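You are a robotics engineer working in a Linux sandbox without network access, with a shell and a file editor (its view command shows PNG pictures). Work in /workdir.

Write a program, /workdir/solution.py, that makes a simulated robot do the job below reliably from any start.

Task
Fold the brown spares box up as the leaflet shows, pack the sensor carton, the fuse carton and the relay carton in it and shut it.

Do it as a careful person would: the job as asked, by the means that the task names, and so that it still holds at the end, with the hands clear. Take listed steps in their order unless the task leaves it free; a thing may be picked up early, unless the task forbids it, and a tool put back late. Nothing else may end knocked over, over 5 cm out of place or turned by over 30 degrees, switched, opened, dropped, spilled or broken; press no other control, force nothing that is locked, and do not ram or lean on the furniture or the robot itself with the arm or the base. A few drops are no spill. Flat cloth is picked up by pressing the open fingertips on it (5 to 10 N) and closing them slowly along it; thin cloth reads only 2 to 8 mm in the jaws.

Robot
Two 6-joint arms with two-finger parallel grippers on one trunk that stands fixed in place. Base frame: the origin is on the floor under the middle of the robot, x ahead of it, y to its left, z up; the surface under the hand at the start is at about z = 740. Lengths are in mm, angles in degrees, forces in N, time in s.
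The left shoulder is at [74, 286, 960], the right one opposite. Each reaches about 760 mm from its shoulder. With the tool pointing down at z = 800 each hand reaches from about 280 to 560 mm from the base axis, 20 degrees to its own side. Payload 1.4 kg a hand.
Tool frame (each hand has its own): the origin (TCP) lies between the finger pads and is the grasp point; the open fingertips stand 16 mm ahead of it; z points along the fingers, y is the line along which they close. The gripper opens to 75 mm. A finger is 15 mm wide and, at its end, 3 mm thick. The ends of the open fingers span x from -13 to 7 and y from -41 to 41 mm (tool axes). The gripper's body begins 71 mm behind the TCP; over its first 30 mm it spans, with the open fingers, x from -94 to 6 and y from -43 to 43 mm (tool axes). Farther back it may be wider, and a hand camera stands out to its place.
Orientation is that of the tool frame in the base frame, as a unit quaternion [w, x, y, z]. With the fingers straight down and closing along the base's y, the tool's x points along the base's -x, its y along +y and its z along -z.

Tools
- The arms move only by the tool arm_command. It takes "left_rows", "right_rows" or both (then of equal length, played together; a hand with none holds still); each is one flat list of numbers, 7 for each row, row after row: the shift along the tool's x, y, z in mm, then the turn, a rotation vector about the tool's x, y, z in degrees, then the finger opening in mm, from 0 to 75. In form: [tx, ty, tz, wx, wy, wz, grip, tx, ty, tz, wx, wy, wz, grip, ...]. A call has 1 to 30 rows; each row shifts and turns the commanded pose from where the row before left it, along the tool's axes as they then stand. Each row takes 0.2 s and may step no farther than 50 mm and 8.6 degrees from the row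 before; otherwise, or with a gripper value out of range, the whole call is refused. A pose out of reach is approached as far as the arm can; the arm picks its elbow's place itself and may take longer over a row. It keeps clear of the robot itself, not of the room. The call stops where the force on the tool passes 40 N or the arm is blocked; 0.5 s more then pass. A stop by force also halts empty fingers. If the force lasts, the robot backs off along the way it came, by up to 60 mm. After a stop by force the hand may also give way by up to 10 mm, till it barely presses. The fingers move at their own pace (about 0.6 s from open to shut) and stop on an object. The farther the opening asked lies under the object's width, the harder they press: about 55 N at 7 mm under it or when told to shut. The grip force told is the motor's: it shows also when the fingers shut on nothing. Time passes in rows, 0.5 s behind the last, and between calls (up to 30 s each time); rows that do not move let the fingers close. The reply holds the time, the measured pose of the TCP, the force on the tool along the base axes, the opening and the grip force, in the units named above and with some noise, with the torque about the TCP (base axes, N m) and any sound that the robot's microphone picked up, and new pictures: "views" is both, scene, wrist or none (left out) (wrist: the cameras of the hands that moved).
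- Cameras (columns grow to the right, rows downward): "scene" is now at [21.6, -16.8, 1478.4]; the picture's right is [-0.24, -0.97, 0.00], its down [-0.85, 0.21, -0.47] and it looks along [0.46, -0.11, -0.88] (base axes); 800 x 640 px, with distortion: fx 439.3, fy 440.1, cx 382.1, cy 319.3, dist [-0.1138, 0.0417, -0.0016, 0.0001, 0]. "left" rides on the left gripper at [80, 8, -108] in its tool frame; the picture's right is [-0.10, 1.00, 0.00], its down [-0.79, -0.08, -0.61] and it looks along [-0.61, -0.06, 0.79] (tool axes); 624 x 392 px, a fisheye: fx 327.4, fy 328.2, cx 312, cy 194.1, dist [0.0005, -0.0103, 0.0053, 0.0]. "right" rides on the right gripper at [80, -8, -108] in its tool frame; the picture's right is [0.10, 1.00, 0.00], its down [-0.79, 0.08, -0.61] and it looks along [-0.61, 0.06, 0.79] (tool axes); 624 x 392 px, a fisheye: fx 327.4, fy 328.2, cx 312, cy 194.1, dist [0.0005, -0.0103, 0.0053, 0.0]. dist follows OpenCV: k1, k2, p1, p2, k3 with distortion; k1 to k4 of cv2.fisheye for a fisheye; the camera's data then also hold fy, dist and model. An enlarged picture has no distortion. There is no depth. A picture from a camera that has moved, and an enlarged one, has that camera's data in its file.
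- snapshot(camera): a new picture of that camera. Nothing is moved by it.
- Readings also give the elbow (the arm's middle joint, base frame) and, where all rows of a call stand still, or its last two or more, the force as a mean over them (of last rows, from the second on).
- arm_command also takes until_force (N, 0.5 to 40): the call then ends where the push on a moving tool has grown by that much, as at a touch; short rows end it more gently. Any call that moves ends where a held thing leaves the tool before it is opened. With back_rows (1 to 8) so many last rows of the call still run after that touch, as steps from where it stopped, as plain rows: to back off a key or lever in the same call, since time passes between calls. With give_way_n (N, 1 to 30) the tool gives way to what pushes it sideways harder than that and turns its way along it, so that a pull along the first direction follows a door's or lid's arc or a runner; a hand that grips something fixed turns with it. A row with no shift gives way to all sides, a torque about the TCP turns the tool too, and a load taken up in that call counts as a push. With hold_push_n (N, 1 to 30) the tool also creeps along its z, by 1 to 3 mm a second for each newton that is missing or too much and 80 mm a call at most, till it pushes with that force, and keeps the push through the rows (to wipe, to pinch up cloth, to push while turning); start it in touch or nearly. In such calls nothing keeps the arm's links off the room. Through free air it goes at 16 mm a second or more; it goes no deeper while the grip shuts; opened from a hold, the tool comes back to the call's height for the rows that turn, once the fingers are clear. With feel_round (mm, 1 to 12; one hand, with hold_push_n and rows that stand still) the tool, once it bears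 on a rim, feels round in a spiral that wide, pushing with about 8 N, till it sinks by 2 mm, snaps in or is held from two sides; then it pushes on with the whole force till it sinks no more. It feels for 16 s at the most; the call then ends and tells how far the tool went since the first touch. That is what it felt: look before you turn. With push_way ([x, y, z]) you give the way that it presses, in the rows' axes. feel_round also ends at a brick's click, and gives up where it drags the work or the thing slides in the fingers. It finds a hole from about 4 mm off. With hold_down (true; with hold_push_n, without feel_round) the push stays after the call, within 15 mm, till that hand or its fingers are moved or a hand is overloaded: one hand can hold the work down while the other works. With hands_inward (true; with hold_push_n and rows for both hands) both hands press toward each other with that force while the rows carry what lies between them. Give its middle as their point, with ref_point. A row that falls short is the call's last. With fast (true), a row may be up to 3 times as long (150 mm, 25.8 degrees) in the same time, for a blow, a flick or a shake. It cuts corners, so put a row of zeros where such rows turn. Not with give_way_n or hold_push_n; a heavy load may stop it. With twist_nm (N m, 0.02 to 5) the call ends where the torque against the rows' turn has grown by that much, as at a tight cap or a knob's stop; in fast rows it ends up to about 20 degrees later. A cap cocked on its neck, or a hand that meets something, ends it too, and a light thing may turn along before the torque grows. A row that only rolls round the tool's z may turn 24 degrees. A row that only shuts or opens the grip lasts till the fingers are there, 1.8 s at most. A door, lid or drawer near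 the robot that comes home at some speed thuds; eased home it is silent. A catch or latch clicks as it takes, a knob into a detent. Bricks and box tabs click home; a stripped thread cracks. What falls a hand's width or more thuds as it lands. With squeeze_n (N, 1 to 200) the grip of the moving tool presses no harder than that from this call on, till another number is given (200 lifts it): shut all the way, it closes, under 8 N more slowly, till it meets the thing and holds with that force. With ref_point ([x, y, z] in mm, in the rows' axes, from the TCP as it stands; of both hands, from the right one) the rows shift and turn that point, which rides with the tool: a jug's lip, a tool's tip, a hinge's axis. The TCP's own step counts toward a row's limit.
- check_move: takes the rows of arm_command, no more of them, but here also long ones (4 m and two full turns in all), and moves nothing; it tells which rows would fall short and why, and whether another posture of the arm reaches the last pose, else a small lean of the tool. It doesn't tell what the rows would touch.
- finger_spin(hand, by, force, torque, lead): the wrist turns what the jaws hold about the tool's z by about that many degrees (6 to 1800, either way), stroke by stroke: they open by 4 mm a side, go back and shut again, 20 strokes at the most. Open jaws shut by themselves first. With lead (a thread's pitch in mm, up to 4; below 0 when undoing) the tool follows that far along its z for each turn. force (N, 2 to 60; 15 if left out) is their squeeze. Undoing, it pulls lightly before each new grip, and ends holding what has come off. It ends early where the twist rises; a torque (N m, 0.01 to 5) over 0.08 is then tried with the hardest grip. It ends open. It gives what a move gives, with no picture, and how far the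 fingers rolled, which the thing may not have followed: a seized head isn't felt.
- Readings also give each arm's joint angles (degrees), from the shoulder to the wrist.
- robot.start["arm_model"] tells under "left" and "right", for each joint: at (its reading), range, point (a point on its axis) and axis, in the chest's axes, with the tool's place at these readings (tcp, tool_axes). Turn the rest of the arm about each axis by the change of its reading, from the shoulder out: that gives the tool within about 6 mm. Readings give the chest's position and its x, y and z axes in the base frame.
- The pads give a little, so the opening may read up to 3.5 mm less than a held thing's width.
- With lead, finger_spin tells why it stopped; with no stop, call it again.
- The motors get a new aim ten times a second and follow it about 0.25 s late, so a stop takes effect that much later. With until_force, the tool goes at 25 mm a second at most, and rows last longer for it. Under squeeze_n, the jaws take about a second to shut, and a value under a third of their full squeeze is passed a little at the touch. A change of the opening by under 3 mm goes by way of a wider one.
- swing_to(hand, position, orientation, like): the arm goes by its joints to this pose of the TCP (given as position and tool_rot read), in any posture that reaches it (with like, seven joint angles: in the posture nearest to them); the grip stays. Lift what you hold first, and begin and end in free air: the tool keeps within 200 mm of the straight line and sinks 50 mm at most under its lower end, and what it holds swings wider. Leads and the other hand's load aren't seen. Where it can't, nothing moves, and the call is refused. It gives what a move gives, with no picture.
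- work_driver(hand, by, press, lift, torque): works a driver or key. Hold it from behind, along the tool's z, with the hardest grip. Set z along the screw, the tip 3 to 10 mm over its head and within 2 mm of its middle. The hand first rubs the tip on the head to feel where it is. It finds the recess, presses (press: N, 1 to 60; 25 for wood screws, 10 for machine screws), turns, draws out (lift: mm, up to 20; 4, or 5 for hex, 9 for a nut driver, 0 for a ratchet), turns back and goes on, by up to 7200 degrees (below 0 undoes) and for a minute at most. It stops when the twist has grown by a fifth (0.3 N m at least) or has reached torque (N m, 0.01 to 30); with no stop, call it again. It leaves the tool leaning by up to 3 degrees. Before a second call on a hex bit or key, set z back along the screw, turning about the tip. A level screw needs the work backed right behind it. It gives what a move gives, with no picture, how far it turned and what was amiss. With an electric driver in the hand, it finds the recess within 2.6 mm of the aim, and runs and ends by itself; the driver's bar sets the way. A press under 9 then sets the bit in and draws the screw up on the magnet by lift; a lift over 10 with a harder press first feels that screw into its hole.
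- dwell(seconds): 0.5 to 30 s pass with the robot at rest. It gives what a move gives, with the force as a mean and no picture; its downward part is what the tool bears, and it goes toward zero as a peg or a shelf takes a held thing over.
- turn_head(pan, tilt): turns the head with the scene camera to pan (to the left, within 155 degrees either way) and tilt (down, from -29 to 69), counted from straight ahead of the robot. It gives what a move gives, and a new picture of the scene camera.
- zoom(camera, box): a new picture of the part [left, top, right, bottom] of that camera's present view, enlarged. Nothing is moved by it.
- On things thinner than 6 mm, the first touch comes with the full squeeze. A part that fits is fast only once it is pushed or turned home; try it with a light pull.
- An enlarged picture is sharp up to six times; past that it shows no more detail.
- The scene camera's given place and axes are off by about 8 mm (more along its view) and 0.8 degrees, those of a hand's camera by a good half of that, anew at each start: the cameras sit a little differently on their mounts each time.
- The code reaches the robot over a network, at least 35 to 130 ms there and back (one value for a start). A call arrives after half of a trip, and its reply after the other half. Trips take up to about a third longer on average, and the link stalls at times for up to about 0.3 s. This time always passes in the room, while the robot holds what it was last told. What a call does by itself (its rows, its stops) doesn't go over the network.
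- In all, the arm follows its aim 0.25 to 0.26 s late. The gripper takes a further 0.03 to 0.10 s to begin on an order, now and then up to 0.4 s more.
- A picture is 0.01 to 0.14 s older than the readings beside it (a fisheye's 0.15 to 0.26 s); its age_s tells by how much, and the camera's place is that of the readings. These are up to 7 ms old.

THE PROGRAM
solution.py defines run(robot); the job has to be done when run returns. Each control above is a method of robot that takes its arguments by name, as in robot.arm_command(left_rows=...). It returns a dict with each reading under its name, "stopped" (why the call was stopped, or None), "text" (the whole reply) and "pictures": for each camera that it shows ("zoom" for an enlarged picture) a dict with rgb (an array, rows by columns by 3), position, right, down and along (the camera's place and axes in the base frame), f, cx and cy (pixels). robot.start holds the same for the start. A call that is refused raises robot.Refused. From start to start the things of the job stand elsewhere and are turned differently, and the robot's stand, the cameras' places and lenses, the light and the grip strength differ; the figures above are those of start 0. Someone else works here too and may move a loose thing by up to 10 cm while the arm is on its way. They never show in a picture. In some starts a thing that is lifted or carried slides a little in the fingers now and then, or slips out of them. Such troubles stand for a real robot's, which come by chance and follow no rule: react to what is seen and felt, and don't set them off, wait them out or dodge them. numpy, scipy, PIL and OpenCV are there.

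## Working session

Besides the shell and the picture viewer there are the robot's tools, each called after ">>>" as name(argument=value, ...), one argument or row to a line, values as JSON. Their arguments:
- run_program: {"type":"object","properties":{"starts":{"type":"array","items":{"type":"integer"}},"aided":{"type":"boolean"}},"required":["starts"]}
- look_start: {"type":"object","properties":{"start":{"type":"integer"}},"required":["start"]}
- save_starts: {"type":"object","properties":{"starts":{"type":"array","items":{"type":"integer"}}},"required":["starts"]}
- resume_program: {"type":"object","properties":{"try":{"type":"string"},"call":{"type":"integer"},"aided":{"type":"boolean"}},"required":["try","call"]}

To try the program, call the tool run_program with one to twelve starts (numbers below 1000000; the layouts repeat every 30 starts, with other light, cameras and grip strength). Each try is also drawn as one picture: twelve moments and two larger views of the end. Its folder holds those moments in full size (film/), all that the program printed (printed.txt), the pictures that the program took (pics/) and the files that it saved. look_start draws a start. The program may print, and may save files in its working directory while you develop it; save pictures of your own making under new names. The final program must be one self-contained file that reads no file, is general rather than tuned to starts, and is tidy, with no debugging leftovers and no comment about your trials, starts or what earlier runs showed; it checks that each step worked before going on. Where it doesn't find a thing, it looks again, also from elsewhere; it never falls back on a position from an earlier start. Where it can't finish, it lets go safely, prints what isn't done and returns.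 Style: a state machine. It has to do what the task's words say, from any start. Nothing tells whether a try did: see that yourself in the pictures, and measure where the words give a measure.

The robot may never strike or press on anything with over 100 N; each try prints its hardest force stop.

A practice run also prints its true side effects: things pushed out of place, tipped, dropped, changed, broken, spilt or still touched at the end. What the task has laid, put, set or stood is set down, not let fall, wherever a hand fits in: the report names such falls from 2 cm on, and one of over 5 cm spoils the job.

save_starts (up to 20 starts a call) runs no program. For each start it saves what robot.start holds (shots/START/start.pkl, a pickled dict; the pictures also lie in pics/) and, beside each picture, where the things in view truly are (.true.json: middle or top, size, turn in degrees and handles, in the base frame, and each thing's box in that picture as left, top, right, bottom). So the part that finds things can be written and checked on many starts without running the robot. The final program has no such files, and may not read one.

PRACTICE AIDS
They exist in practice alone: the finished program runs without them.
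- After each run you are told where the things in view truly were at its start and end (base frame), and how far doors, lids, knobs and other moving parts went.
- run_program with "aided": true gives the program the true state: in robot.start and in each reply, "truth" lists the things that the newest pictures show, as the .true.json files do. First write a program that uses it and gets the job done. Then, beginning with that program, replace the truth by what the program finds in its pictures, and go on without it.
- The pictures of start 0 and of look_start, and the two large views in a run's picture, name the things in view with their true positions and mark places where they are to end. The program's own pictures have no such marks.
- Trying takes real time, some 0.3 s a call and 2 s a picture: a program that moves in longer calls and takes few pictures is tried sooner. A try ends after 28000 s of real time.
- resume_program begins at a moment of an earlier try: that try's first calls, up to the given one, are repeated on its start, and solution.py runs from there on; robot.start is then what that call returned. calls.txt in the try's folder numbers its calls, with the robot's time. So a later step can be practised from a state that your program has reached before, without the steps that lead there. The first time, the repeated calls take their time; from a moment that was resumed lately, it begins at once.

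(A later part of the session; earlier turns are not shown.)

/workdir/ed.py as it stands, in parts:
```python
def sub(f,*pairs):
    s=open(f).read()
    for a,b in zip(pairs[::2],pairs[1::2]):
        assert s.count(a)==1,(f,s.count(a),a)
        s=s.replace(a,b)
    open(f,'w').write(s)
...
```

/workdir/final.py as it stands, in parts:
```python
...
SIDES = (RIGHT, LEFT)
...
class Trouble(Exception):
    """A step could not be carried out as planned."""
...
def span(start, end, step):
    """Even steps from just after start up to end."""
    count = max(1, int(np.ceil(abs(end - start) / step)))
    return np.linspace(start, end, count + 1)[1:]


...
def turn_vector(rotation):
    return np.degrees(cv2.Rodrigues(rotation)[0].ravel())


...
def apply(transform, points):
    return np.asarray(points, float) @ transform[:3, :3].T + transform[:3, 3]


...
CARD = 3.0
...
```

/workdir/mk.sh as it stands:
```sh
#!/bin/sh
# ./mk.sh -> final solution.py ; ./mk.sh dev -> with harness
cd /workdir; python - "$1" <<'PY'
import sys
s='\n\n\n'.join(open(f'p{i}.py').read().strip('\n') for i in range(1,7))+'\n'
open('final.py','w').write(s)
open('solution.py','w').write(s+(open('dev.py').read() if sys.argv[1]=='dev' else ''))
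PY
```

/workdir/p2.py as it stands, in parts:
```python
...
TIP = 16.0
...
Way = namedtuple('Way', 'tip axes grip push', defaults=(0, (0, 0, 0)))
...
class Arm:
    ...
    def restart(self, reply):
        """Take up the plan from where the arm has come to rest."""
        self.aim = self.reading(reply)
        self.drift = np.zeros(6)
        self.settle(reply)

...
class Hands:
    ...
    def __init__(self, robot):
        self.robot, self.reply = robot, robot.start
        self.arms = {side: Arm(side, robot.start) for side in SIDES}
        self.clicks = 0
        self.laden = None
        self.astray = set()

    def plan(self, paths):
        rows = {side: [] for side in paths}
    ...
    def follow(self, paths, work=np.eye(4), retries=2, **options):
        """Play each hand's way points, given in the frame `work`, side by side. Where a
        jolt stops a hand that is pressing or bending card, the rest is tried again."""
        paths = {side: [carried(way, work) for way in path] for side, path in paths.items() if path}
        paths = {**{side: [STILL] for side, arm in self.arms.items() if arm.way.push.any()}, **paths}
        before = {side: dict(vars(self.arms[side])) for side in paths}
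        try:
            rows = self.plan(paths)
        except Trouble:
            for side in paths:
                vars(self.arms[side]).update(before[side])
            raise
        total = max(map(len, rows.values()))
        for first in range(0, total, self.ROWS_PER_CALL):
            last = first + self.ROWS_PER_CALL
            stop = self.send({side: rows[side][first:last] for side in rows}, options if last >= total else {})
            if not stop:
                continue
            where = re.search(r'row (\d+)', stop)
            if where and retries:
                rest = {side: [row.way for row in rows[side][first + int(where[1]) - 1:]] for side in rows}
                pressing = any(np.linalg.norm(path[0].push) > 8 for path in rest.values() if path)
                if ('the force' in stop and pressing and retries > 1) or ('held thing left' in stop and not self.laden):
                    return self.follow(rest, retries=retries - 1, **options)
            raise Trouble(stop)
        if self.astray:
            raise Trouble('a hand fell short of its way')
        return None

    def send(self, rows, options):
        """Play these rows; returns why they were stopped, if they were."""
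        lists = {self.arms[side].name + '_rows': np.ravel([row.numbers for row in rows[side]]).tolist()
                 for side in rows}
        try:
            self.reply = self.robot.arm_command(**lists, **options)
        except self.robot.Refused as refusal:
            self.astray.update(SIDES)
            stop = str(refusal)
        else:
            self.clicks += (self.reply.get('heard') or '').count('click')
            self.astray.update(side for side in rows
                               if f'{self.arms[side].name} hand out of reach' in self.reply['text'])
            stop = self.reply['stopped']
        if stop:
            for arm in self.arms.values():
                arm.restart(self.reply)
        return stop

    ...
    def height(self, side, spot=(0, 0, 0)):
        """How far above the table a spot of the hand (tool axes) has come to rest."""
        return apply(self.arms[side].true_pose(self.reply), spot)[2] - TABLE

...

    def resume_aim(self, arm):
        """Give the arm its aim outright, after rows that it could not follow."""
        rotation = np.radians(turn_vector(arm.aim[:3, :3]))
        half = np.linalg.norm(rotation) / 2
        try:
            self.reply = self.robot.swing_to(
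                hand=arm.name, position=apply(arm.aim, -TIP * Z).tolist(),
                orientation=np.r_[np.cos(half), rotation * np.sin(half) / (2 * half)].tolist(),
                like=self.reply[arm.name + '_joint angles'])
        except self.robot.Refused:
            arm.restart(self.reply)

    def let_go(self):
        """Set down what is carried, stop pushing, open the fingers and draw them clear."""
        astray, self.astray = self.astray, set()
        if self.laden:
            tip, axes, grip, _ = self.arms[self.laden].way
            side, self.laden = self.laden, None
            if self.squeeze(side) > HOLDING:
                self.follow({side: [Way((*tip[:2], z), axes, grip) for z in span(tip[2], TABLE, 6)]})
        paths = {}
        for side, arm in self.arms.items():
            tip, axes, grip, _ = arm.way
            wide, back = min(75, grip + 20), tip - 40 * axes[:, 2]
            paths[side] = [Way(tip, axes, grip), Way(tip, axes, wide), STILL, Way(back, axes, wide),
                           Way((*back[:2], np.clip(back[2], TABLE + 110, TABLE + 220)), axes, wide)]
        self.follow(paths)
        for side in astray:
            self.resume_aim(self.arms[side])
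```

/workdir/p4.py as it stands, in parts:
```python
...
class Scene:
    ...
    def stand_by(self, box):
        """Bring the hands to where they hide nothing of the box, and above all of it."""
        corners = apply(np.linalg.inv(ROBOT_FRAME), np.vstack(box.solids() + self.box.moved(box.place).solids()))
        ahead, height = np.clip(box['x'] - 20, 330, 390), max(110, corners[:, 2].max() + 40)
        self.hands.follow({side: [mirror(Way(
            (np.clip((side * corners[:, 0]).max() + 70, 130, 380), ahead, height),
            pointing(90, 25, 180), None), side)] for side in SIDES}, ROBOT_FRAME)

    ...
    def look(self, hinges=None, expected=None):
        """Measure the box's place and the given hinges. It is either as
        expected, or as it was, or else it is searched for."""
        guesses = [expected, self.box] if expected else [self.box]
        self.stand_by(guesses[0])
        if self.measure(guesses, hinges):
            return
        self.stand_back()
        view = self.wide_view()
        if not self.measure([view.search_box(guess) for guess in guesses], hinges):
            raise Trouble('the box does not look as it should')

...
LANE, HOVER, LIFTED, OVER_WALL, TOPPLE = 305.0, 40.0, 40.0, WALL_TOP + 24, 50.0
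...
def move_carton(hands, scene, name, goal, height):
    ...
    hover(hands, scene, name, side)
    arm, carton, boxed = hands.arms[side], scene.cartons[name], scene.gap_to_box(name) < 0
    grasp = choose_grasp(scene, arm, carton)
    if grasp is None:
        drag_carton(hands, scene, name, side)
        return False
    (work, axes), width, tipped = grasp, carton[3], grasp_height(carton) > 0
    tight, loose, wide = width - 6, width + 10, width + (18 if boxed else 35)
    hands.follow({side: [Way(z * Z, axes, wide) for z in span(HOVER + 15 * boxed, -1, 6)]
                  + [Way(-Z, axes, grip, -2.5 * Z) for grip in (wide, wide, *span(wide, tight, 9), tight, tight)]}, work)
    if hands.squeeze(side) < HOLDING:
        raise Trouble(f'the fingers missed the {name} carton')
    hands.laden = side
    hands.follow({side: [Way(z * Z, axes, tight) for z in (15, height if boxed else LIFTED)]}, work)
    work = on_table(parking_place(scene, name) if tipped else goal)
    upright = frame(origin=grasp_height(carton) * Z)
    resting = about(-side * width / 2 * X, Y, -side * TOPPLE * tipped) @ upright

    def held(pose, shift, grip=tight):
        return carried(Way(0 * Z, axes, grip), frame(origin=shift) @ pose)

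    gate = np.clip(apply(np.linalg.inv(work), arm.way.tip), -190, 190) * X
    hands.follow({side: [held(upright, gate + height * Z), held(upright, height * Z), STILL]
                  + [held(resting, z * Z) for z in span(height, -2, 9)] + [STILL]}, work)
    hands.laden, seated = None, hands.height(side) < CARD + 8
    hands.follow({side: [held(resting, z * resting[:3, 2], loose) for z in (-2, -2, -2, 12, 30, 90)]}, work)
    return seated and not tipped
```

```bash
cd /workdir && cat ed.py && cat > /tmp/e.py <<'EOF'
from ed import *
sub('p2.py',"""        self.astray = set()

    def plan""","""        self.fell_short = False
        self.astray = set()

    def plan""",
"""        if self.astray:
            raise Trouble('a hand fell short of its way')""","""        if self.fell_short:
            raise Trouble('a hand fell short of its way')""",
"""            self.astray.update(SIDES)
            stop = str(refusal)
""","""            stop = str(refusal)
""",
"""            self.astray.update(side for side in rows
                               if f'{self.arms[side].name} hand out of reach' in self.reply['text'])
            stop = self.reply['stopped']
        if stop:
""","""            for side in rows:
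                if f'{self.arms[side].name} hand out of reach' in self.reply['text']:
                    self.fell_short = True
                    self.astray.add(side)
            stop = self.reply['stopped']
        if stop:
            self.astray.update(SIDES)
""",
'''    def resume_aim(self, arm):
        """Give the arm its aim outright, after rows that it could not follow."""
        rotation = np.radians(turn_vector(arm.aim[:3, :3]))
        half = np.linalg.norm(rotation) / 2
        try:
            self.reply = self.robot.swing_to(
                hand=arm.name, position=apply(arm.aim, -TIP * Z).tolist(),
                orientation=np.r_[np.cos(half), rotation * np.sin(half) / (2 * half)].tolist(),
                like=self.reply[arm.name + '_joint angles'])
        except self.robot.Refused:
            arm.restart(self.reply)
''','''    def resume_aims(self):
        """After rows that were cut short, an arm's commanded pose is known only roughly.
        In free air, give it its aim outright."""
        while self.astray:
            arm = self.arms[self.astray.pop()]
            rotation = np.radians(turn_vector(arm.aim[:3, :3]))
            half = np.linalg.norm(rotation) / 2
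            try:
                self.reply = self.robot.swing_to(
                    hand=arm.name, position=apply(arm.aim, -TIP * Z).tolist(),
                    orientation=np.r_[np.cos(half), rotation * np.sin(half) / (2 * half)].tolist(),
                    like=self.reply[arm.name + '_joint angles'])
            except self.robot.Refused:
                arm.restart(self.reply)
''',
"""        astray, self.astray = self.astray, set()
""","""        self.fell_short = False
""",
"""        for side in astray:
            self.resume_aim(self.arms[side])""","""        self.resume_aims()""")
sub('p4.py',"""        self.stand_by(guesses[0])
""","""        self.stand_by(guesses[0])
        self.hands.resume_aims()
""",
"""    hands.follow({side: [held(resting, z * resting[:3, 2], loose) for z in (-2, -2, -2, 12, 30, 90)]}, work)
""","""    proud = max(0, hands.height(side) - resting[2, 3] - CARD - 2) * Z
    hands.follow({side: [held(resting, proud + z * resting[:3, 2], loose if index else tight)
                         for index, z in enumerate((-2, -2, -2, -2, 12, 30, 90))]}, work)
""",
"""    hands.follow({side: [Way(z * Z, axes, wide) for z in span(HOVER + 15 * boxed, -1, 6)]
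                  + [Way(-Z, axes, grip, -2.5 * Z) for grip in (wide, wide, *span(wide, tight, 9), tight, tight)]}, work)
""","""    closing = [Way(-Z, axes, grip, -2.5 * Z) for grip in (wide, wide, *span(wide, tight, 9), tight, tight)]
    hands.follow({side: [Way(z * Z, axes, wide) for z in span(HOVER + 15 * boxed, -1, 6)] + closing}, work)
""")
EOF
PYTHONPATH=. python /tmp/e.py && grep -l " swin " runs/09*/log.txt runs/10*/log.txt | head; for f in $(grep -l " swin " runs/09*/log.txt runs/10*/log.txt | head -3); do grep -B1 -A1 " swin " $f | cut -c1-200 | head -8; done
```

```text
def sub(f,*pairs):
    s=open(f).read()
    for a,b in zip(pairs[::2],pairs[1::2]):
        assert s.count(a)==1,(f,s.count(a),a)
        s=s.replace(a,b)
    open(f,'w').write(s)
def fn(f,name,new):
    """replace a def (top-level or method) by new text"""
    import re
    s=open(f).read(); m=re.search(r'^( *)def '+name+r'\(',s,re.M); ind=len(m[1])
    e=re.compile(r'\n+(?= {0,%d}\S)|\n*\Z'%ind).search(s,m.end())
    open(f,'w').write(s[:m.start()]+new.strip('\n')+s[e.start():])
runs/093_start81/log.txt
runs/096_start35/log.txt
  .323 arm_ t991 r[ 2 80 108] e[-4 -4 -2] F[ 0 0 -3] g20/0 l[ 6 -34 109] e[ 6 9 -1] F[ 1 0 -3] g62/0 L=61 BW=71 LF=83 s[448, 1, 755, -89, 0] f[390, 3, 753, -90, 0] r[331, 6, 756, -89, 0] box[391   9 -
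  .324 swin t992  s[449, 1, 755, -89, 0] r[332, 6, 756, -89, 0] box[392   9 -90] tilt0
== SHUT ('trouble', <State.SHUT: 'shutting the lid'>) 0 t992 ck313
--
  .334 arm_ t1026 r[ 5 79 106] e[-1 -5 -4] F[ 0 -1 -3] g20/0 l[ 6 -37 109] e[ 6 6 -1] F[ 0 -1 -2] g62/0 L=62 BW=72 LF=83 s[447, 24, 755, -88, 0] f[388, 25, 753, -90, 0] r[330, 27, 756, -88, 0] box[391
  .335 swin t1027  r[330, 28, 756, -88, 0]
== SHUT ('trouble', <State.SHUT: 'shutting the lid'>) 1 t1027 ck324
  .261 arm_ t793 r[ 4 162 128] e[ -1 -8 -19] F[ 1 -1 -2] a-19 g40/0 l[ 3 -33 219] e[ 3 -5 -1] F[ 3 -4 -3] a-5 g75/0 
  .262 swin t794  
== SHUT ('trouble', <State.SHUT: 'shutting the lid'>) 0 t794 ck248
```

```bash
cd /workdir && ./mk.sh dev && awk 'length>120{print FILENAME": "FNR": "length}' final.py; python -m pyflakes final.py 2>&1 | head; python - <<'EOF'
import re,ast
s=open('/workdir/final.py').read()
t=ast.parse(s)
names=set()
for n in ast.walk(t):
    if isinstance(n,(ast.FunctionDef,ast.ClassDef)): names.add(n.name)
for n in t.body:
    if isinstance(n,ast.Assign):
        for x in ast.walk(n.targets[0]):
            if isinstance(x,ast.Name): names.add(x.id)
    if isinstance(n,(ast.Import,ast.ImportFrom)):
        for a in n.names: names.add(a.asname or a.name)
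print([n for n in sorted(names) if len(re.findall(r'\b'+n+r'\b',s))<2])
EOF
grep -n "#" final.py; cat p1.py
```

```text
final.py: 1476: 124
python3.13: No module named pyflakes
['FLAP_LENGTH', 'crease_back', 'crease_front', 'crease_sides', 'fold_flap', 'fold_wings', 'lock_front', 'raise_back', 'raise_sides']
19:# ---------------------------------------------------------------- geometry
83:# ------------------------------------------------------ the box and cartons
125:# The right half of the flat blank's outline, as clockwise runs of cut edge.
137:# Width, length and height of each carton.
191:# -------------------------------------------------------------------- arms
202:# The hand's outermost corners, from the fingertips.
207:# A way point: the middle of the fingertips, the tool's axes, the opening, and
208:# the force that the fingertips are to exert there.
518:# ------------------------------------------------------------------ vision
524:# Expected size of the errors in each camera's given place and in the arms' readings.
621:        # Where card meets table, unmix the two, so that shaded card keeps its true extent.
866:# --------------------------------------------------------------- the scene
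1047:# -------------------------------------------------------- moving the cartons
1163:# ------------------------------------------------------------ folding moves
1164:# Each is written for the right hand leading, in the box frame unless it says otherwise.
1559:# Keys of on_lid: the jaws close on the lid and the edge of a flap that has sprung back too far to be tucked.
1596:# -------------------------------------------------------- the state machine
"""Fold the spares box, pack the three cartons in it and shut it.

A state machine works through the leaflet. Each state tests its goal on a
model of the box that is fitted to the head camera's picture, acts if the goal
is not met, and is tested again. Lengths are in mm, angles in degrees, forces
in N. The box frame lies on the table under the middle of the box's floor,
with x to the right and y toward the lid.
"""
import re
from collections import Counter, namedtuple
from enum import Enum

import cv2
import numpy as np
from scipy.ndimage import binary_fill_holes, uniform_filter1d
from scipy.optimize import least_squares


# ---------------------------------------------------------------- geometry

X, Y, Z = np.eye(3)
RIGHT, LEFT = 1, -1
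BACK, FRONT = 1, -1
SIDES = (RIGHT, LEFT)
TABLE = 740.0


class Trouble(Exception):
    """A step could not be carried out as planned."""


def cos_sin(angle):
    return np.cos(np.radians(angle)), np.sin(np.radians(angle))


def heading(angle):
    return np.array([*cos_sin(angle), 0.0])


def wrap(angle, period=360):
    return (angle + period / 2) % period - period / 2


def span(start, end, step):
    """Even steps from just after start up to end."""
    count = max(1, int(np.ceil(abs(end - start) / step)))
    return np.linspace(start, end, count + 1)[1:]


def turn(axis, angle=1.0):
    return cv2.Rodrigues(np.radians(np.asarray(axis, float) * angle))[0]


def turn_vector(rotation):
    return np.degrees(cv2.Rodrigues(rotation)[0].ravel())


def frame(axes=np.eye(3), origin=(0, 0, 0)):
    result = np.eye(4)
    result[:3, :3], result[:3, 3] = axes, origin
    return result


def apply(transform, points):
    return np.asarray(points, float) @ transform[:3, :3].T + transform[:3, 3]


def twist(values):
    """The transform of three shifts and a rotation vector."""
    return frame(turn(values[3:]), values[:3])


def about(point, axis, angle=1.0):
    rotation = turn(axis, angle)
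    return frame(rotation, point - rotation @ point)


def on_table(place):
    """The frame at (x, y, yaw); at yaw 0 its y points away from the robot."""
    return frame(turn(Z, place[2] - 90), (place[0], place[1], TABLE))


# ------------------------------------------------------ the box and cartons

CARD = 3.0
HALF_WIDTH, HALF_DEPTH = 101.5, 71.5
SIDE_EDGE = 139.8
LID_HINGE, LID_LENGTH, LID_HALF_WIDTH, FLAP_LENGTH = 109.8, 132.9, 97.0, 30.3
WALL_TOP = 41.0

Panel = namedtuple('Panel', 'parent hinge outward outline')


def both_halves(points):
    return points + [(-x, y) for x, y in reversed(points)]


def make_panels():
    panels = {
        'floor': Panel(None, (0, 0), 0, both_halves([(101.5, -71.5), (101.5, 71.5)])),
        'front': Panel('floor', (0, -71.5), 270, both_halves([(102.5, -109.7), (102.5, -71.5)])),
        'top': Panel('front', (0, -109.7), 270, both_halves([(98.5, -116.4), (98.5, -109.7)])),
        'inner': Panel('top', (0, -116.4), 270, both_halves([(96, -153), (98.5, -116.4)])),
        'back': Panel('floor', (0, 71.5), 90, both_halves([(101, 71.5), (101, 109.8)])),
        'lid': Panel('back', (0, 109.8), 90, both_halves([(97, 109.8), (97, 242.7)])),
        'flap': Panel('lid', (0, 242.7), 90, both_halves([(91.5, 242.7), (80.5, 273)])),
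    }
    for side in SIDES:
        def mirrored(*points):
            return [(x * side, y) for x, y in points]
        wall, outward = ('side', side), 90 - 90 * side
        panels[wall] = Panel('floor', (101.5 * side, 0), outward, mirrored(
            (101.5, -68.2), (139.8, -68.2), (139.8, 68.2), (101.5, 68.2)))
        panels['ear', side, FRONT] = Panel(wall, (0, -68.2), 270, mirrored(
            (104.5, -68.2), (138.2, -68.2), (138.2, -96.5), (128.5, -116.5), (104.5, -116.5)))
        panels['ear', side, BACK] = Panel(wall, (0, 68.2), 90, mirrored(
            (104.5, 68.2), (138.2, 68.2), (138.2, 94), (128.5, 114), (104.5, 114)))
        panels['wing', side] = Panel('lid', (97 * side, 0), outward, mirrored(
            (97, 236), (127, 224.5), (127, 148), (119, 133), (108, 121), (97, 116)))
    return panels


PANELS = make_panels()

# The right half of the flat blank's outline, as clockwise runs of cut edge.
OUTLINE = (
    ((0, 273), (80.5, 273), (91.5, 243)),
    ((98, 236), (127, 224.5), (127, 148), (119, 133), (110, 122.5), (103, 118)),
    ((128.5, 114), (138.2, 94), (138.2, 70)),
    ((139.8, 68), (139.8, -68)),
    ((138.2, -70), (138.2, -96.5), (128.5, -116.5), (105.5, -116.5)),
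    ((98.5, -120), (96, -152.5), (74, -152.5)),
    ((70, -155.5), (41, -155.5)),
    ((37, -152.5), (0, -152.5)),
)

# Width, length and height of each carton.
CARTONS = {'relay': (42, 60, 26), 'fuse': (40, 70, 20), 'sensor': (45, 85, 24)}


def slab(outline, height):
    return np.array([(x, y, z) for x, y in outline for z in (0, height)], float)


SLABS = {name: slab(panel.outline, CARD) for name, panel in PANELS.items()}


def carton_solid(carton):
    """The corners of a carton given as (x, y, yaw, width, length, height)."""
    width, length, height = carton[3:]
    return apply(on_table(carton), slab(both_halves([(width / 2, -length / 2), (width / 2, length / 2)]), height))


def panel_frames(angles, floor=np.eye(4)):
    """Where each panel of the flat blank has gone with these hinge angles."""
    frames = {None: floor}
    for name, panel in PANELS.items():
        frames[name] = frames[panel.parent]
        if angles.get(name):
            hinge = np.array([*panel.hinge, CARD / 2])
            frames[name] = frames[name] @ about(hinge, heading(panel.outward - 90), angles[name])
    return frames


class Box(dict):
    """The box's place ('x', 'y', 'yaw') and the angle at each panel's hinge."""

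    @classmethod
    def flat(cls):
        return cls(dict.fromkeys(['x', 'y', 'yaw', *PANELS], 0.0))

    def changed(self, changes):
        return Box({**self, **changes})

    def moved(self, place):
        return self.changed(dict(zip(('x', 'y', 'yaw'), place)))

    @property
    def place(self):
        return np.array([self['x'], self['y'], wrap(self['yaw'])])

    @property
    def frame(self):
        return on_table(self.place)

    def solids(self, tilt=np.eye(4)):
        frames = panel_frames(self, self.frame @ tilt)
        return [apply(frames[name], corners) for name, corners in SLABS.items()]
```

```bash
cd /workdir && sed -n '1,362p' p5.py
```

```text
# ------------------------------------------------------------ folding moves
# Each is written for the right hand leading, in the box frame unless it says otherwise.

HOLDER = pointing(90, 28, 0)
BACKSTOP = pointing(90, 20, 180)
BLANK_MIDDLE = 58 * Y
ROLLED = {'front': 90, 'top': 90, 'inner': 90,
          **{key: 90 for side in SIDES for key in (('side', side), ('ear', side, FRONT))}}


def press(point, axes, force, top):
    """Come down on a point from `top` above it and press on it."""
    return ([Way(point + z * Z, axes) for z in (top, 14, 8, 3, 0)]
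            + [Way(point, axes, 0, -push * Z) for push in (min(4, force), force)])


def lift_off(point, axes, top):
    return [Way(point, axes), Way(point + top * Z, axes)]


def pinch(point, axes, shut=0):
    """Come down astride a wall and grip it."""
    return ([Way(point + z * Z, axes, 40) for z in (70, 25, 0)]
            + [STILL, Way(point, axes, 20), Way(point, axes, shut), STILL])


def unpinch(point, axes, shut=0, top=70):
    return [Way(point, axes, shut), STILL, Way(point, axes, shut + 30), STILL,
            Way(point + top * Z, axes, shut + 30)]


def through(keys, steps):
    """Rows of numbers that run through the keys, changing by less than `steps` each."""
    keys = np.array(keys, float)
    return [row for start, end in zip(keys, keys[1:])
            for row in np.linspace(start, end, int(np.abs((end - start) / steps).max()) + 2)[1:]]


def plan_slide(scene, goal):
    """The blank's frames on a way to `goal` that keeps clear of other things,
    as far as one stroke of the hands can turn it."""
    start, angle = scene.box.place, wrap(goal[2] - scene.box['yaw'])
    first, last = (apply(on_table(place), BLANK_MIDDLE) for place in (start, goal))
    room = scene.room(map(carton_solid, scene.cartons.values()))

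    def frames(detour, end=1.0, count=16):
        return [on_table((*(first + (last - first) * part + 4 * part * (1 - part) * detour)[:2],
                          start[2] + angle * part)) @ frame(origin=-BLANK_MIDDLE)
                for part in np.linspace(0, end, count)]

    def cost(detour):
        lacks = [max(0, 25 - least(room, apply(step, EDGE_POINTS)),
                     scene.front + 80 - apply(step, BLANK_MIDDLE)[0]) for step in frames(detour)]
        return 2 * sum(lacks) + np.linalg.norm(detour)

    detour = min((np.array([x, y, 0]) for x in range(-80, 41, 20) for y in range(-80, 81, 20)), key=cost)
    share = 1 / max(1, abs(angle) / 100)
    length = np.linalg.norm(last - first) + 3 * np.linalg.norm(detour)
    return frames(detour, share, 3 + int(share * max(length / 12, abs(angle) / 5))), angle * share


def slide_blank(hands, scene, goal):
    """Drag the flat blank toward `goal` with a fingertip of each hand; returns where to."""
    steps, angle = plan_slide(scene, goal)
    along = np.clip(apply(np.linalg.inv(steps[len(steps) // 2]), (420, 0, TABLE))[1], -25, 15)
    across = steps[0][:3, :3].T @ heading(-90 - angle / 2)
    drag = np.interp(abs(angle), [5, 30], [4.5, 6])
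    down, slide, up = {}, {}, {}
    for side in SIDES:
        axes = pointing(0, 15, 40 * side)
        track = [apply(step, along * Y + 110 * side * across + CARD * Z) for step in steps]
        ways = [(end - start) / (np.linalg.norm(end - start) + 0.2) for start, end in zip(track, track[1:])]
        down[side] = press(track[0], axes, 9, 70)
        slide[side] = [Way(point + 12 * way, axes, 0, drag * way - 9 * Z) for point, way in zip(track[1:], ways)]
        up[side] = [Way(track[-1], axes, 0, -9 * Z)] + lift_off(track[-1], axes, 60)
    for _ in range(3):
        hands.follow(down)
        if not any([hands.correct_height(side, CARD) for side in SIDES]):
            break
    hands.follow(slide)
    hands.follow(up)
    return (*steps[-1][:2, 3], scene.box['yaw'] + angle)


def view_blank(hands, box, attempt):
    """Pictures of the flat blank from both hands in two working postures."""
    replies = []
    for point, axes in (((136, 88, 40), pointing(85, 14, 135)), ((110, 7, 40), pointing(90, 33, 180))):
        path = [Way(point + (z + 12 * attempt) * Z, axes, 75) for z in (45, 15, 0)]
        hands.both(path + [STILL, STILL], box.frame, views='wrist')
        replies.append(hands.reply)
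    return replies


def crease_by_edge(hands, scene, side, grip, lean, force):
    """Hold the other side flat and raise the whole blank by friction on this side's edge."""
    play = hands.player(scene.box.frame, side)
    hold, axes = np.array([-120, 35, CARD]), turn(Y, lean) @ turn(X, 2) @ pointing(90)

    def pad(x, z, inward=0, down=0):
        return touching((x, 35, z), axes, grip, -grip / 2 * Y, (-inward, 0, -down))

    def arc(angle, push=force, radius=237):
        (cos, sin), lift = cos_sin(angle), min(angle / 5, 2)
        return pad(radius * cos - HALF_WIDTH, radius * sin, push * cos + lift * sin, push * sin - lift * cos)

    play([pad(SIDE_EDGE + 14, z) for z in (40, 15, 8, 3, 0)]
         + [pad(SIDE_EDGE + x, 0, push, 6) for x, push in
            ((13, 0), (9, 1), (4, 2), (0, 3), (-3, 8), (-4, 12), (-4, force))],
         [Way(hold + z * Z, HOLDER) for z in (37, 12, 0)]
         + [Way(hold, HOLDER, 0, (push, 0, -26)) for push in (0, 5)])
    play([pad(SIDE_EDGE - 4, 0, force, down) for down in span(6, 0, 1)]
         + [arc(angle) for angle in [*span(0, 3, 0.5), *span(3, 17, 0.8), *span(17, 42, 1)]])
    raised = scene.is_tilted(side)
    descent = [arc(angle) for angle in span(42, 4, 2)] + [arc(3, 6), arc(3, 0, 250)] if raised else []
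    play(descent + [pad(SIDE_EDGE + 10, 60)], [STILL] * (len(descent) - 2) + lift_off(hold, HOLDER, 40))
    return raised


def crease_from_below(hands, scene, side):
    """Hold the other side flat and raise the whole blank with a finger under this side."""
    play = hands.player(scene.box.frame, side)
    hold, axes = np.array([-120, 35, CARD]), pointing(90, 35, 180)

    def arc(angle):
        cos, sin = cos_sin(angle)
        return Way((226 * cos - HALF_WIDTH, 35, 226 * sin), axes)

    play(press((155, 35, 0), axes, 4, 30), press(hold, HOLDER, 20, 30))
    play([Way((x, 35, 0), axes, 0, -4 * Z) for x in span(155, 124, 5)]
         + [arc(angle) for angle in [0, *span(0, 6, 1), *span(6, 42, 2.5)]])
    raised = scene.is_tilted(side)
    descent = [arc(angle) for angle in span(42, 3, 4)]
    play(descent + [Way((150, 35, 8), axes), Way((160, 35, 40), axes)],
         [STILL] * len(descent) + lift_off(hold, HOLDER, 40))
    return raised


def raise_side(hands, box, side):
    """Slip a finger under a side and bend it so far over that it springs back upright."""
    play = hands.player(box.frame, side)
    hold, flat = np.array([-15, 10, CARD]), pointing(90, 50, 180)

    def arc(angle, inward, onward):
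        cos, sin = cos_sin(angle)
        return Way((HALF_WIDTH + 29 * cos + 3 * sin, 10, max(0, 1.5 + 29 * sin - 3 * cos)),
                   pointing(90, np.interp(angle, [20, 100], [50, 33]), 180), 0,
                   (-inward * cos - onward * sin, 0, onward * cos - inward * sin))

    play(press((155, 10, 0), flat, 3, 40), press(hold, HOLDER, 25, 60))
    play([Way((x, 10, 0), flat, 0, -3 * Z) for x in span(155, 132, 4)]
         + [Way((132, 10, 0), flat, 0, (-push, 0, -2)) for push in span(0, 5, 1)]
         + [arc(angle, np.interp(angle, [20, 70], [5, 0]), np.interp(angle, [4, 25], [0, 6]))
            for angle in span(0, 70, 4)])
    play([arc(angle, 0, np.interp(angle, [90, 160], [7, 20])) for angle in span(70, 160, 6)])
    hands.wait(6)
    play([arc(angle, 0, np.interp(angle, [90, 160], [0, 11])) for angle in span(160, 70, 14)]
         + [Way((130, 10, 70), None)])
    play(helper=lift_off(hold, HOLDER, 70))


def fold_ears(hands, box, side, ends, attempt):
    """Sweep ears inward with a rising fingertip, far enough that they stay square."""
    play = hands.player(box.frame, side)
    hold = np.array([-35, 20, CARD])
    play([Way((135, 60, 80), pointing(85, 14, 135))], press(hold, HOLDER, 22, 70))
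    for end in ends:
        axes, spot, top = ((pointing(85, 14, 135), 5 * X, 156) if end == BACK
                           else (pointing(225, 4, 135), -4 * X, 152))

        def arc(angle, z=None):
            (cos, sin), radius = cos_sin(angle), np.interp(angle, [0, 150], [38, 31])
            point = (105 - radius * sin + 5 * cos, end * (68.2 + radius * cos + 5 * sin),
                     z or np.interp(angle, [40, 150], [10, 25]))
            return touching(point, axes, 0, spot)

        start, top = min(box['ear', side, end] - 25, 30), top + 4 * attempt
        play([arc(start, 65), arc(start, 30), arc(start)]
             + [arc(angle) for angle in span(start, top, 9)] + [STILL] * 8)
        play([arc(angle) for angle in span(top, 60, 18)] + [arc(60, 65)])
    play([Way((130, 0, 90), pointing(120))], lift_off(hold, HOLDER, 70))


def crease_wall(hands, box, end, angle, goal):
    """Hold the front or back wall flat, tip the tray over it by a side, and set it at `goal`."""
    play = hands.player(box.frame)
    wall, axes = np.array([HALF_WIDTH, 9 - 9 * end, 18]), pointing(90, 8 + 16 * end)
    hold, holder = np.array([-15, 94 * end - 3, CARD]), turn(X, 2 + 6 * end) @ pointing(0, 36)

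    def tipped(by):
        return carried(Way(wall, axes, 0, -Z * min(by / 4, 5) * (end == BACK)),
                       about(np.array([0, HALF_DEPTH * end, CARD / 2]), -end * X, by))

    play(pinch(wall, axes), press(hold, holder, 24, 70))
    play([tipped(by) for by in span(0, angle, 3)] + [STILL] * 5)
    play(helper=lift_off(hold, holder, 20) + [Way((-70, 110 * end, 40), holder),
                                              Way((-140, 120 * end, 90), pointing(50, 20, 0))])
    play([tipped(by) for by in span(angle, 0, 4)])
    hands.follow({RIGHT: unpinch(wall, axes)}, on_table(goal))


def square_sides(hands, box, attempt):
    """Nudge both sides inward past upright."""
    axes, inner = pointing(90, 25, 180), 100 - 3 * attempt
    hands.both([Way((128, -25, 75), axes)] + [Way((x, -25, 28), axes) for x in span(130, inner, 5)]
               + [Way((inner, -25, 28), axes, 0, -push * X) for push in span(0, 4, 1)] + [STILL] * 8
               + [Way((125, -25, z), axes) for z in (28, 80)], box.frame)


def behind_inner_wall(front, bend, push, gap=0):
    """A key of the roll: the fingertip bears on an inner wall that is bent over by `bend`."""
    inner = panel_frames({'front': front, 'top': 0.7 * bend, 'inner': 0.3 * bend})['inner']
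    cos, sin = cos_sin(front + bend)
    return *apply(inner, (0, -140, -2 - gap))[1:], 48, push * sin, -push * cos


def roll_front(hands, box):
    """Push the front wall up, roll the inner wall over the ears with the opening jaws,
    squeeze the two together, and let go only when the other hand presses on their top."""
    play = hands.player(box.frame)
    hold, holder = np.array([-35, 12, CARD]), pointing(90, 28, 10)
    axes, wall = turn(Y, 18) @ pointing(180, 2, 90), np.array([35, -68, 11])
    front, bend = box['front'], box['top'] + box['inner']

    def path(*keys):
        return [touching((35, y, z), axes, grip, -grip / 2 * Y, (0, onward, -down))
                for y, z, grip, onward, down in through(keys, 3.5)]

    def begin(*keys):
        first, *rest = path(keys[0], *keys)
        play([first._replace(tip=(*first.tip[:2], 90)), first], press(hold, holder, 22, 70))
        play(rest)

    if bend < 40:
        low, level = np.clip(84 * cos_sin(front)[1] - 19, 3, 18), (-39, 44, 48, 0, 12)
        begin((-166, low, 0, 0, 0), (-140, low + 2, 0, 0, 0), (-128, 28, 0, 2, 0), (-112, 43, 0, 3, 0),
              (-95, 56, 0, 3, 0), (-73, 65, 0, 3, 0))
        sag = np.clip(67 - hands.height(RIGHT), 0, 7)
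        play(path((-73, 67 + sag, 0, 3, 0), (-63, 68 + sag, 12, 8, 1), (-54, 66 + sag, 24, 9, 4),
                  (-45, 60 + sag, 36, 7, 8), (-40, 52 + sag, 48, 3, 11), level))
    else:
        level = behind_inner_wall(86, 115, 11)
        begin(behind_inner_wall(front, bend, 0, 16), behind_inner_wall(front, bend, 2),
              behind_inner_wall(max(front, 50), bend + 4, 3), behind_inner_wall(78, bend + 10, 6), level)
    down = (-54, 15, 26, -5, 14)
    for _ in range(3):
        play(path(level, (-41, 36, 48, -2, 12), (-46, 28, 48, -4, 13), (-50, 21, 40, -5, 14), down),
             [Way(hold, holder, 0, -push * Z) for push in (19, 15)])
        if hands.height(RIGHT) < 20:
            break
        level = (-45, 42, 48, -2, 9)
        play(path(down, (-60, 24, 14, -3, 6), (-56, 38, 30, -1, 2), level))
    else:
        raise Trouble('the inner wall is caught on the ears')
    play(path(down, (-56, 11, 23, -7, 3)))
    for _ in range(4):
        play(path((-56, 11, 23, -7, 3), (-63, 11, 10, -5, 0)) + [Way(wall, axes, 0, -3 * Y)] * 5 + [Way(wall, axes)])
        if hands.opening(RIGHT) < 11:
            break
    top = np.array([-68, -66, WALL_TOP])
    play(helper=lift_off(hold, holder, 70) + press(top, holder, 22, 35))
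    play([Way(wall, axes, grip) for grip in (0, 9, 14, 20, 26, 26, 26)] + [Way(wall + 80 * Z, axes, 26)])
    play(helper=lift_off(top, holder, 50))


def seat_tabs(hands, box, attempt):
    """Press on top of the front wall so that its tabs snap into the floor; if
    that has failed, first squeeze the inner wall into line."""
    x = (0, 0, 40, -40)[attempt % 4]
    if attempt:
        wall, axes = np.array([x, -68, 10]), pointing(180, 12)
        hands.follow({RIGHT: pinch(wall, axes) + [STILL] * 4 + unpinch(wall, axes, 6)}, box.frame)
    point, axes = np.array([x, -66 + 2 * (attempt % 3), WALL_TOP]), pointing(90, 10, 180)
    hands.follow({RIGHT: press(point, axes, 25, 50) + [STILL] * 6 + lift_off(point, axes, 50)}, box.frame)


def bend_lid_tab(play, y, hold_x, pitch, strength):
    """Hold the lid down and bend the tab whose hinge lies at x = 97 up and over."""
    hold, holder = np.array([hold_x, y - 8, CARD]), turn(X, pitch / 2) @ pointing(90, 44, 0)

    def finger(x, z, lean=52, inward=0, up=0):
        axes = turn(X, np.interp(lean, [-25, 30], [pitch, 5])) @ pointing(90, lean, 180)
        return Way((x, y, z), axes, 0, strength * np.array([-inward, 0, up]))

    def path(*keys):
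        return [finger(*row) for row in through(keys, [3, 3, 6, 1, 1.5])]

    play([finger(150, 80), finger(150, 20)] + [finger(x, 9) for x in span(150, 112, 8)]
         + [finger(111, z) for z in (6, 3, 0)] + [finger(111, 0, 52, 2, -3)],
         [Way(hold + z * Z, holder) for z in (90, 60)])
    play(helper=[Way(hold + z * Z, holder, 0, -push * Z) for z, push in (
        (42, 0), (33, 0), (25, 0), (19, 2), (13, 5), (7, 8), (3, 11), (0, 14), (0, 18), (0, 22), (0, 28))])
    play(path((111, 0, 52, 2, -3), (113, 7, 52, 5, 4), (111, 15, 50, 8, 5), (106, 17, 42, 10, 3)),
         [Way(hold, holder, 0, (12 * (strength - 1) * part, 0, -28)) for part in span(0, 1, 0.08)])
    play(path((106, 17, 42, 10, 3), (100, 9, 12, 11, 0)) + [STILL] * 4)
    play([finger(104, 10, 12, 4), finger(135, 15, 12), finger(140, 90, 12)])
    play(helper=[Way(hold + z * Z, holder) for z in (0, 12, 27, 90)] + [Way((-130, y - 60, 100), holder)])


def overfold_tab(hands, play, y, pitch, last, seconds):
    """Stand one finger on the lid and close the other over the raised tab, down to `last`."""
    def jaws(z, grip, lean=-3, inward=0, down=0):
        axes = turn(X, np.interp(lean, [-25, 30], [pitch, 5])) @ pointing(90, lean, 180)
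        return touching((51, y, z), axes, grip, grip / 2 * Y, (-inward, 0, -down))

    def closing(grip):
        return jaws(3, grip, np.interp(grip, [26, 34, 42, 52, 68, 75], [-7, -18, -23, -21, -5, -3]),
                    np.interp(grip, [28, 40, 55, 72], [2, 7, 7, 2]), 28)

    play([jaws(z, 75) for z in (95, 50, 40, 30, 22, 16, 11, 7, 3)] + [jaws(3, 75, down=push) for push in (4, 28)])
    play([closing(grip) for grip in span(75, 47, 3.2)])
    play([closing(grip) for grip in span(47, last, 3.2)])
    hands.wait(seconds)
    play([jaws(3, max(last + 4, grip), lean, down=push) for grip, lean, push in ((28, -12, 14), (40, -17, 8), (60, -15, 0))]
         + [jaws(z, 75, -12) for z in (5, 20, 35, 90)])


def carry_by_side(hands, box, goal):
    """The left hand takes the box by its left side and sets it at `goal`."""
    wall, axes = np.array([-HALF_WIDTH, -15, 18]), turn(X, 8) @ pointing(90)
    hands.follow({LEFT: pinch(wall, axes)}, box.frame)
    hands.follow({LEFT: [Way(wall + 3 * Z, axes)] + unpinch(wall, axes)}, on_table(goal))


def carry_by_front(hands, box, goal):
    """The right hand takes the box by its front wall and slides it to `goal`."""
    wall, axes = np.array([0, -68, 18]), pointing(180, 12)
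    hands.follow({RIGHT: [Way(wall + 190 * Z, axes, 40)] + pinch(wall, axes, 2)}, box.frame)
    hands.follow({RIGHT: unpinch(wall, axes, 2, 190)}, on_table(goal))


def sideways(box, shift=0):
    """The box frame turned so that x points toward the lid."""
    return box.frame @ frame(turn(Z, 90), shift * Y)


def lid_point(angle, along, outside, back=None):
    """In the sideways frame, a point by the lid when that has turned by `angle` in all."""
    back = min(angle, 90) if back is None else back
    lid = panel_frames({'back': back, 'lid': angle - back})['lid']
    _, y, z = apply(lid, (0, LID_HINGE + along, CARD / 2 - outside))
    return np.array([y, 0, z])


def raise_lid(hands, box):
    """Lift the lid from below until the back wall stands against the ears."""
    play = hands.player(sideways(box))
    hold = np.array([-12, -20, CARD])

    def under(angle, push=2.5):
        cos, sin = cos_sin(angle)
        return Way(lid_point(angle, np.interp(angle, [20, 70], [120, 105]), 3),
                   pointing(90, np.interp(angle, [30, 120], [62, 20]), 180), 0,
                   np.array([-sin, 0, cos]) * push * (angle >= 14))

    play([Way(point, under(0).axes) for point in ((290, 0, 90), (285, 0, 22), (260, 0, 18))] + [under(7)],
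         press(hold, HOLDER, 24, 80))
    play([under(angle) for angle in span(7, 108, 3)] + [STILL] * 15)
    play([under(angle, 0) for angle in span(108, 50, 8)] + [Way((240, 0, 150), None)])
    play(helper=lift_off(hold, HOLDER, 70))
```

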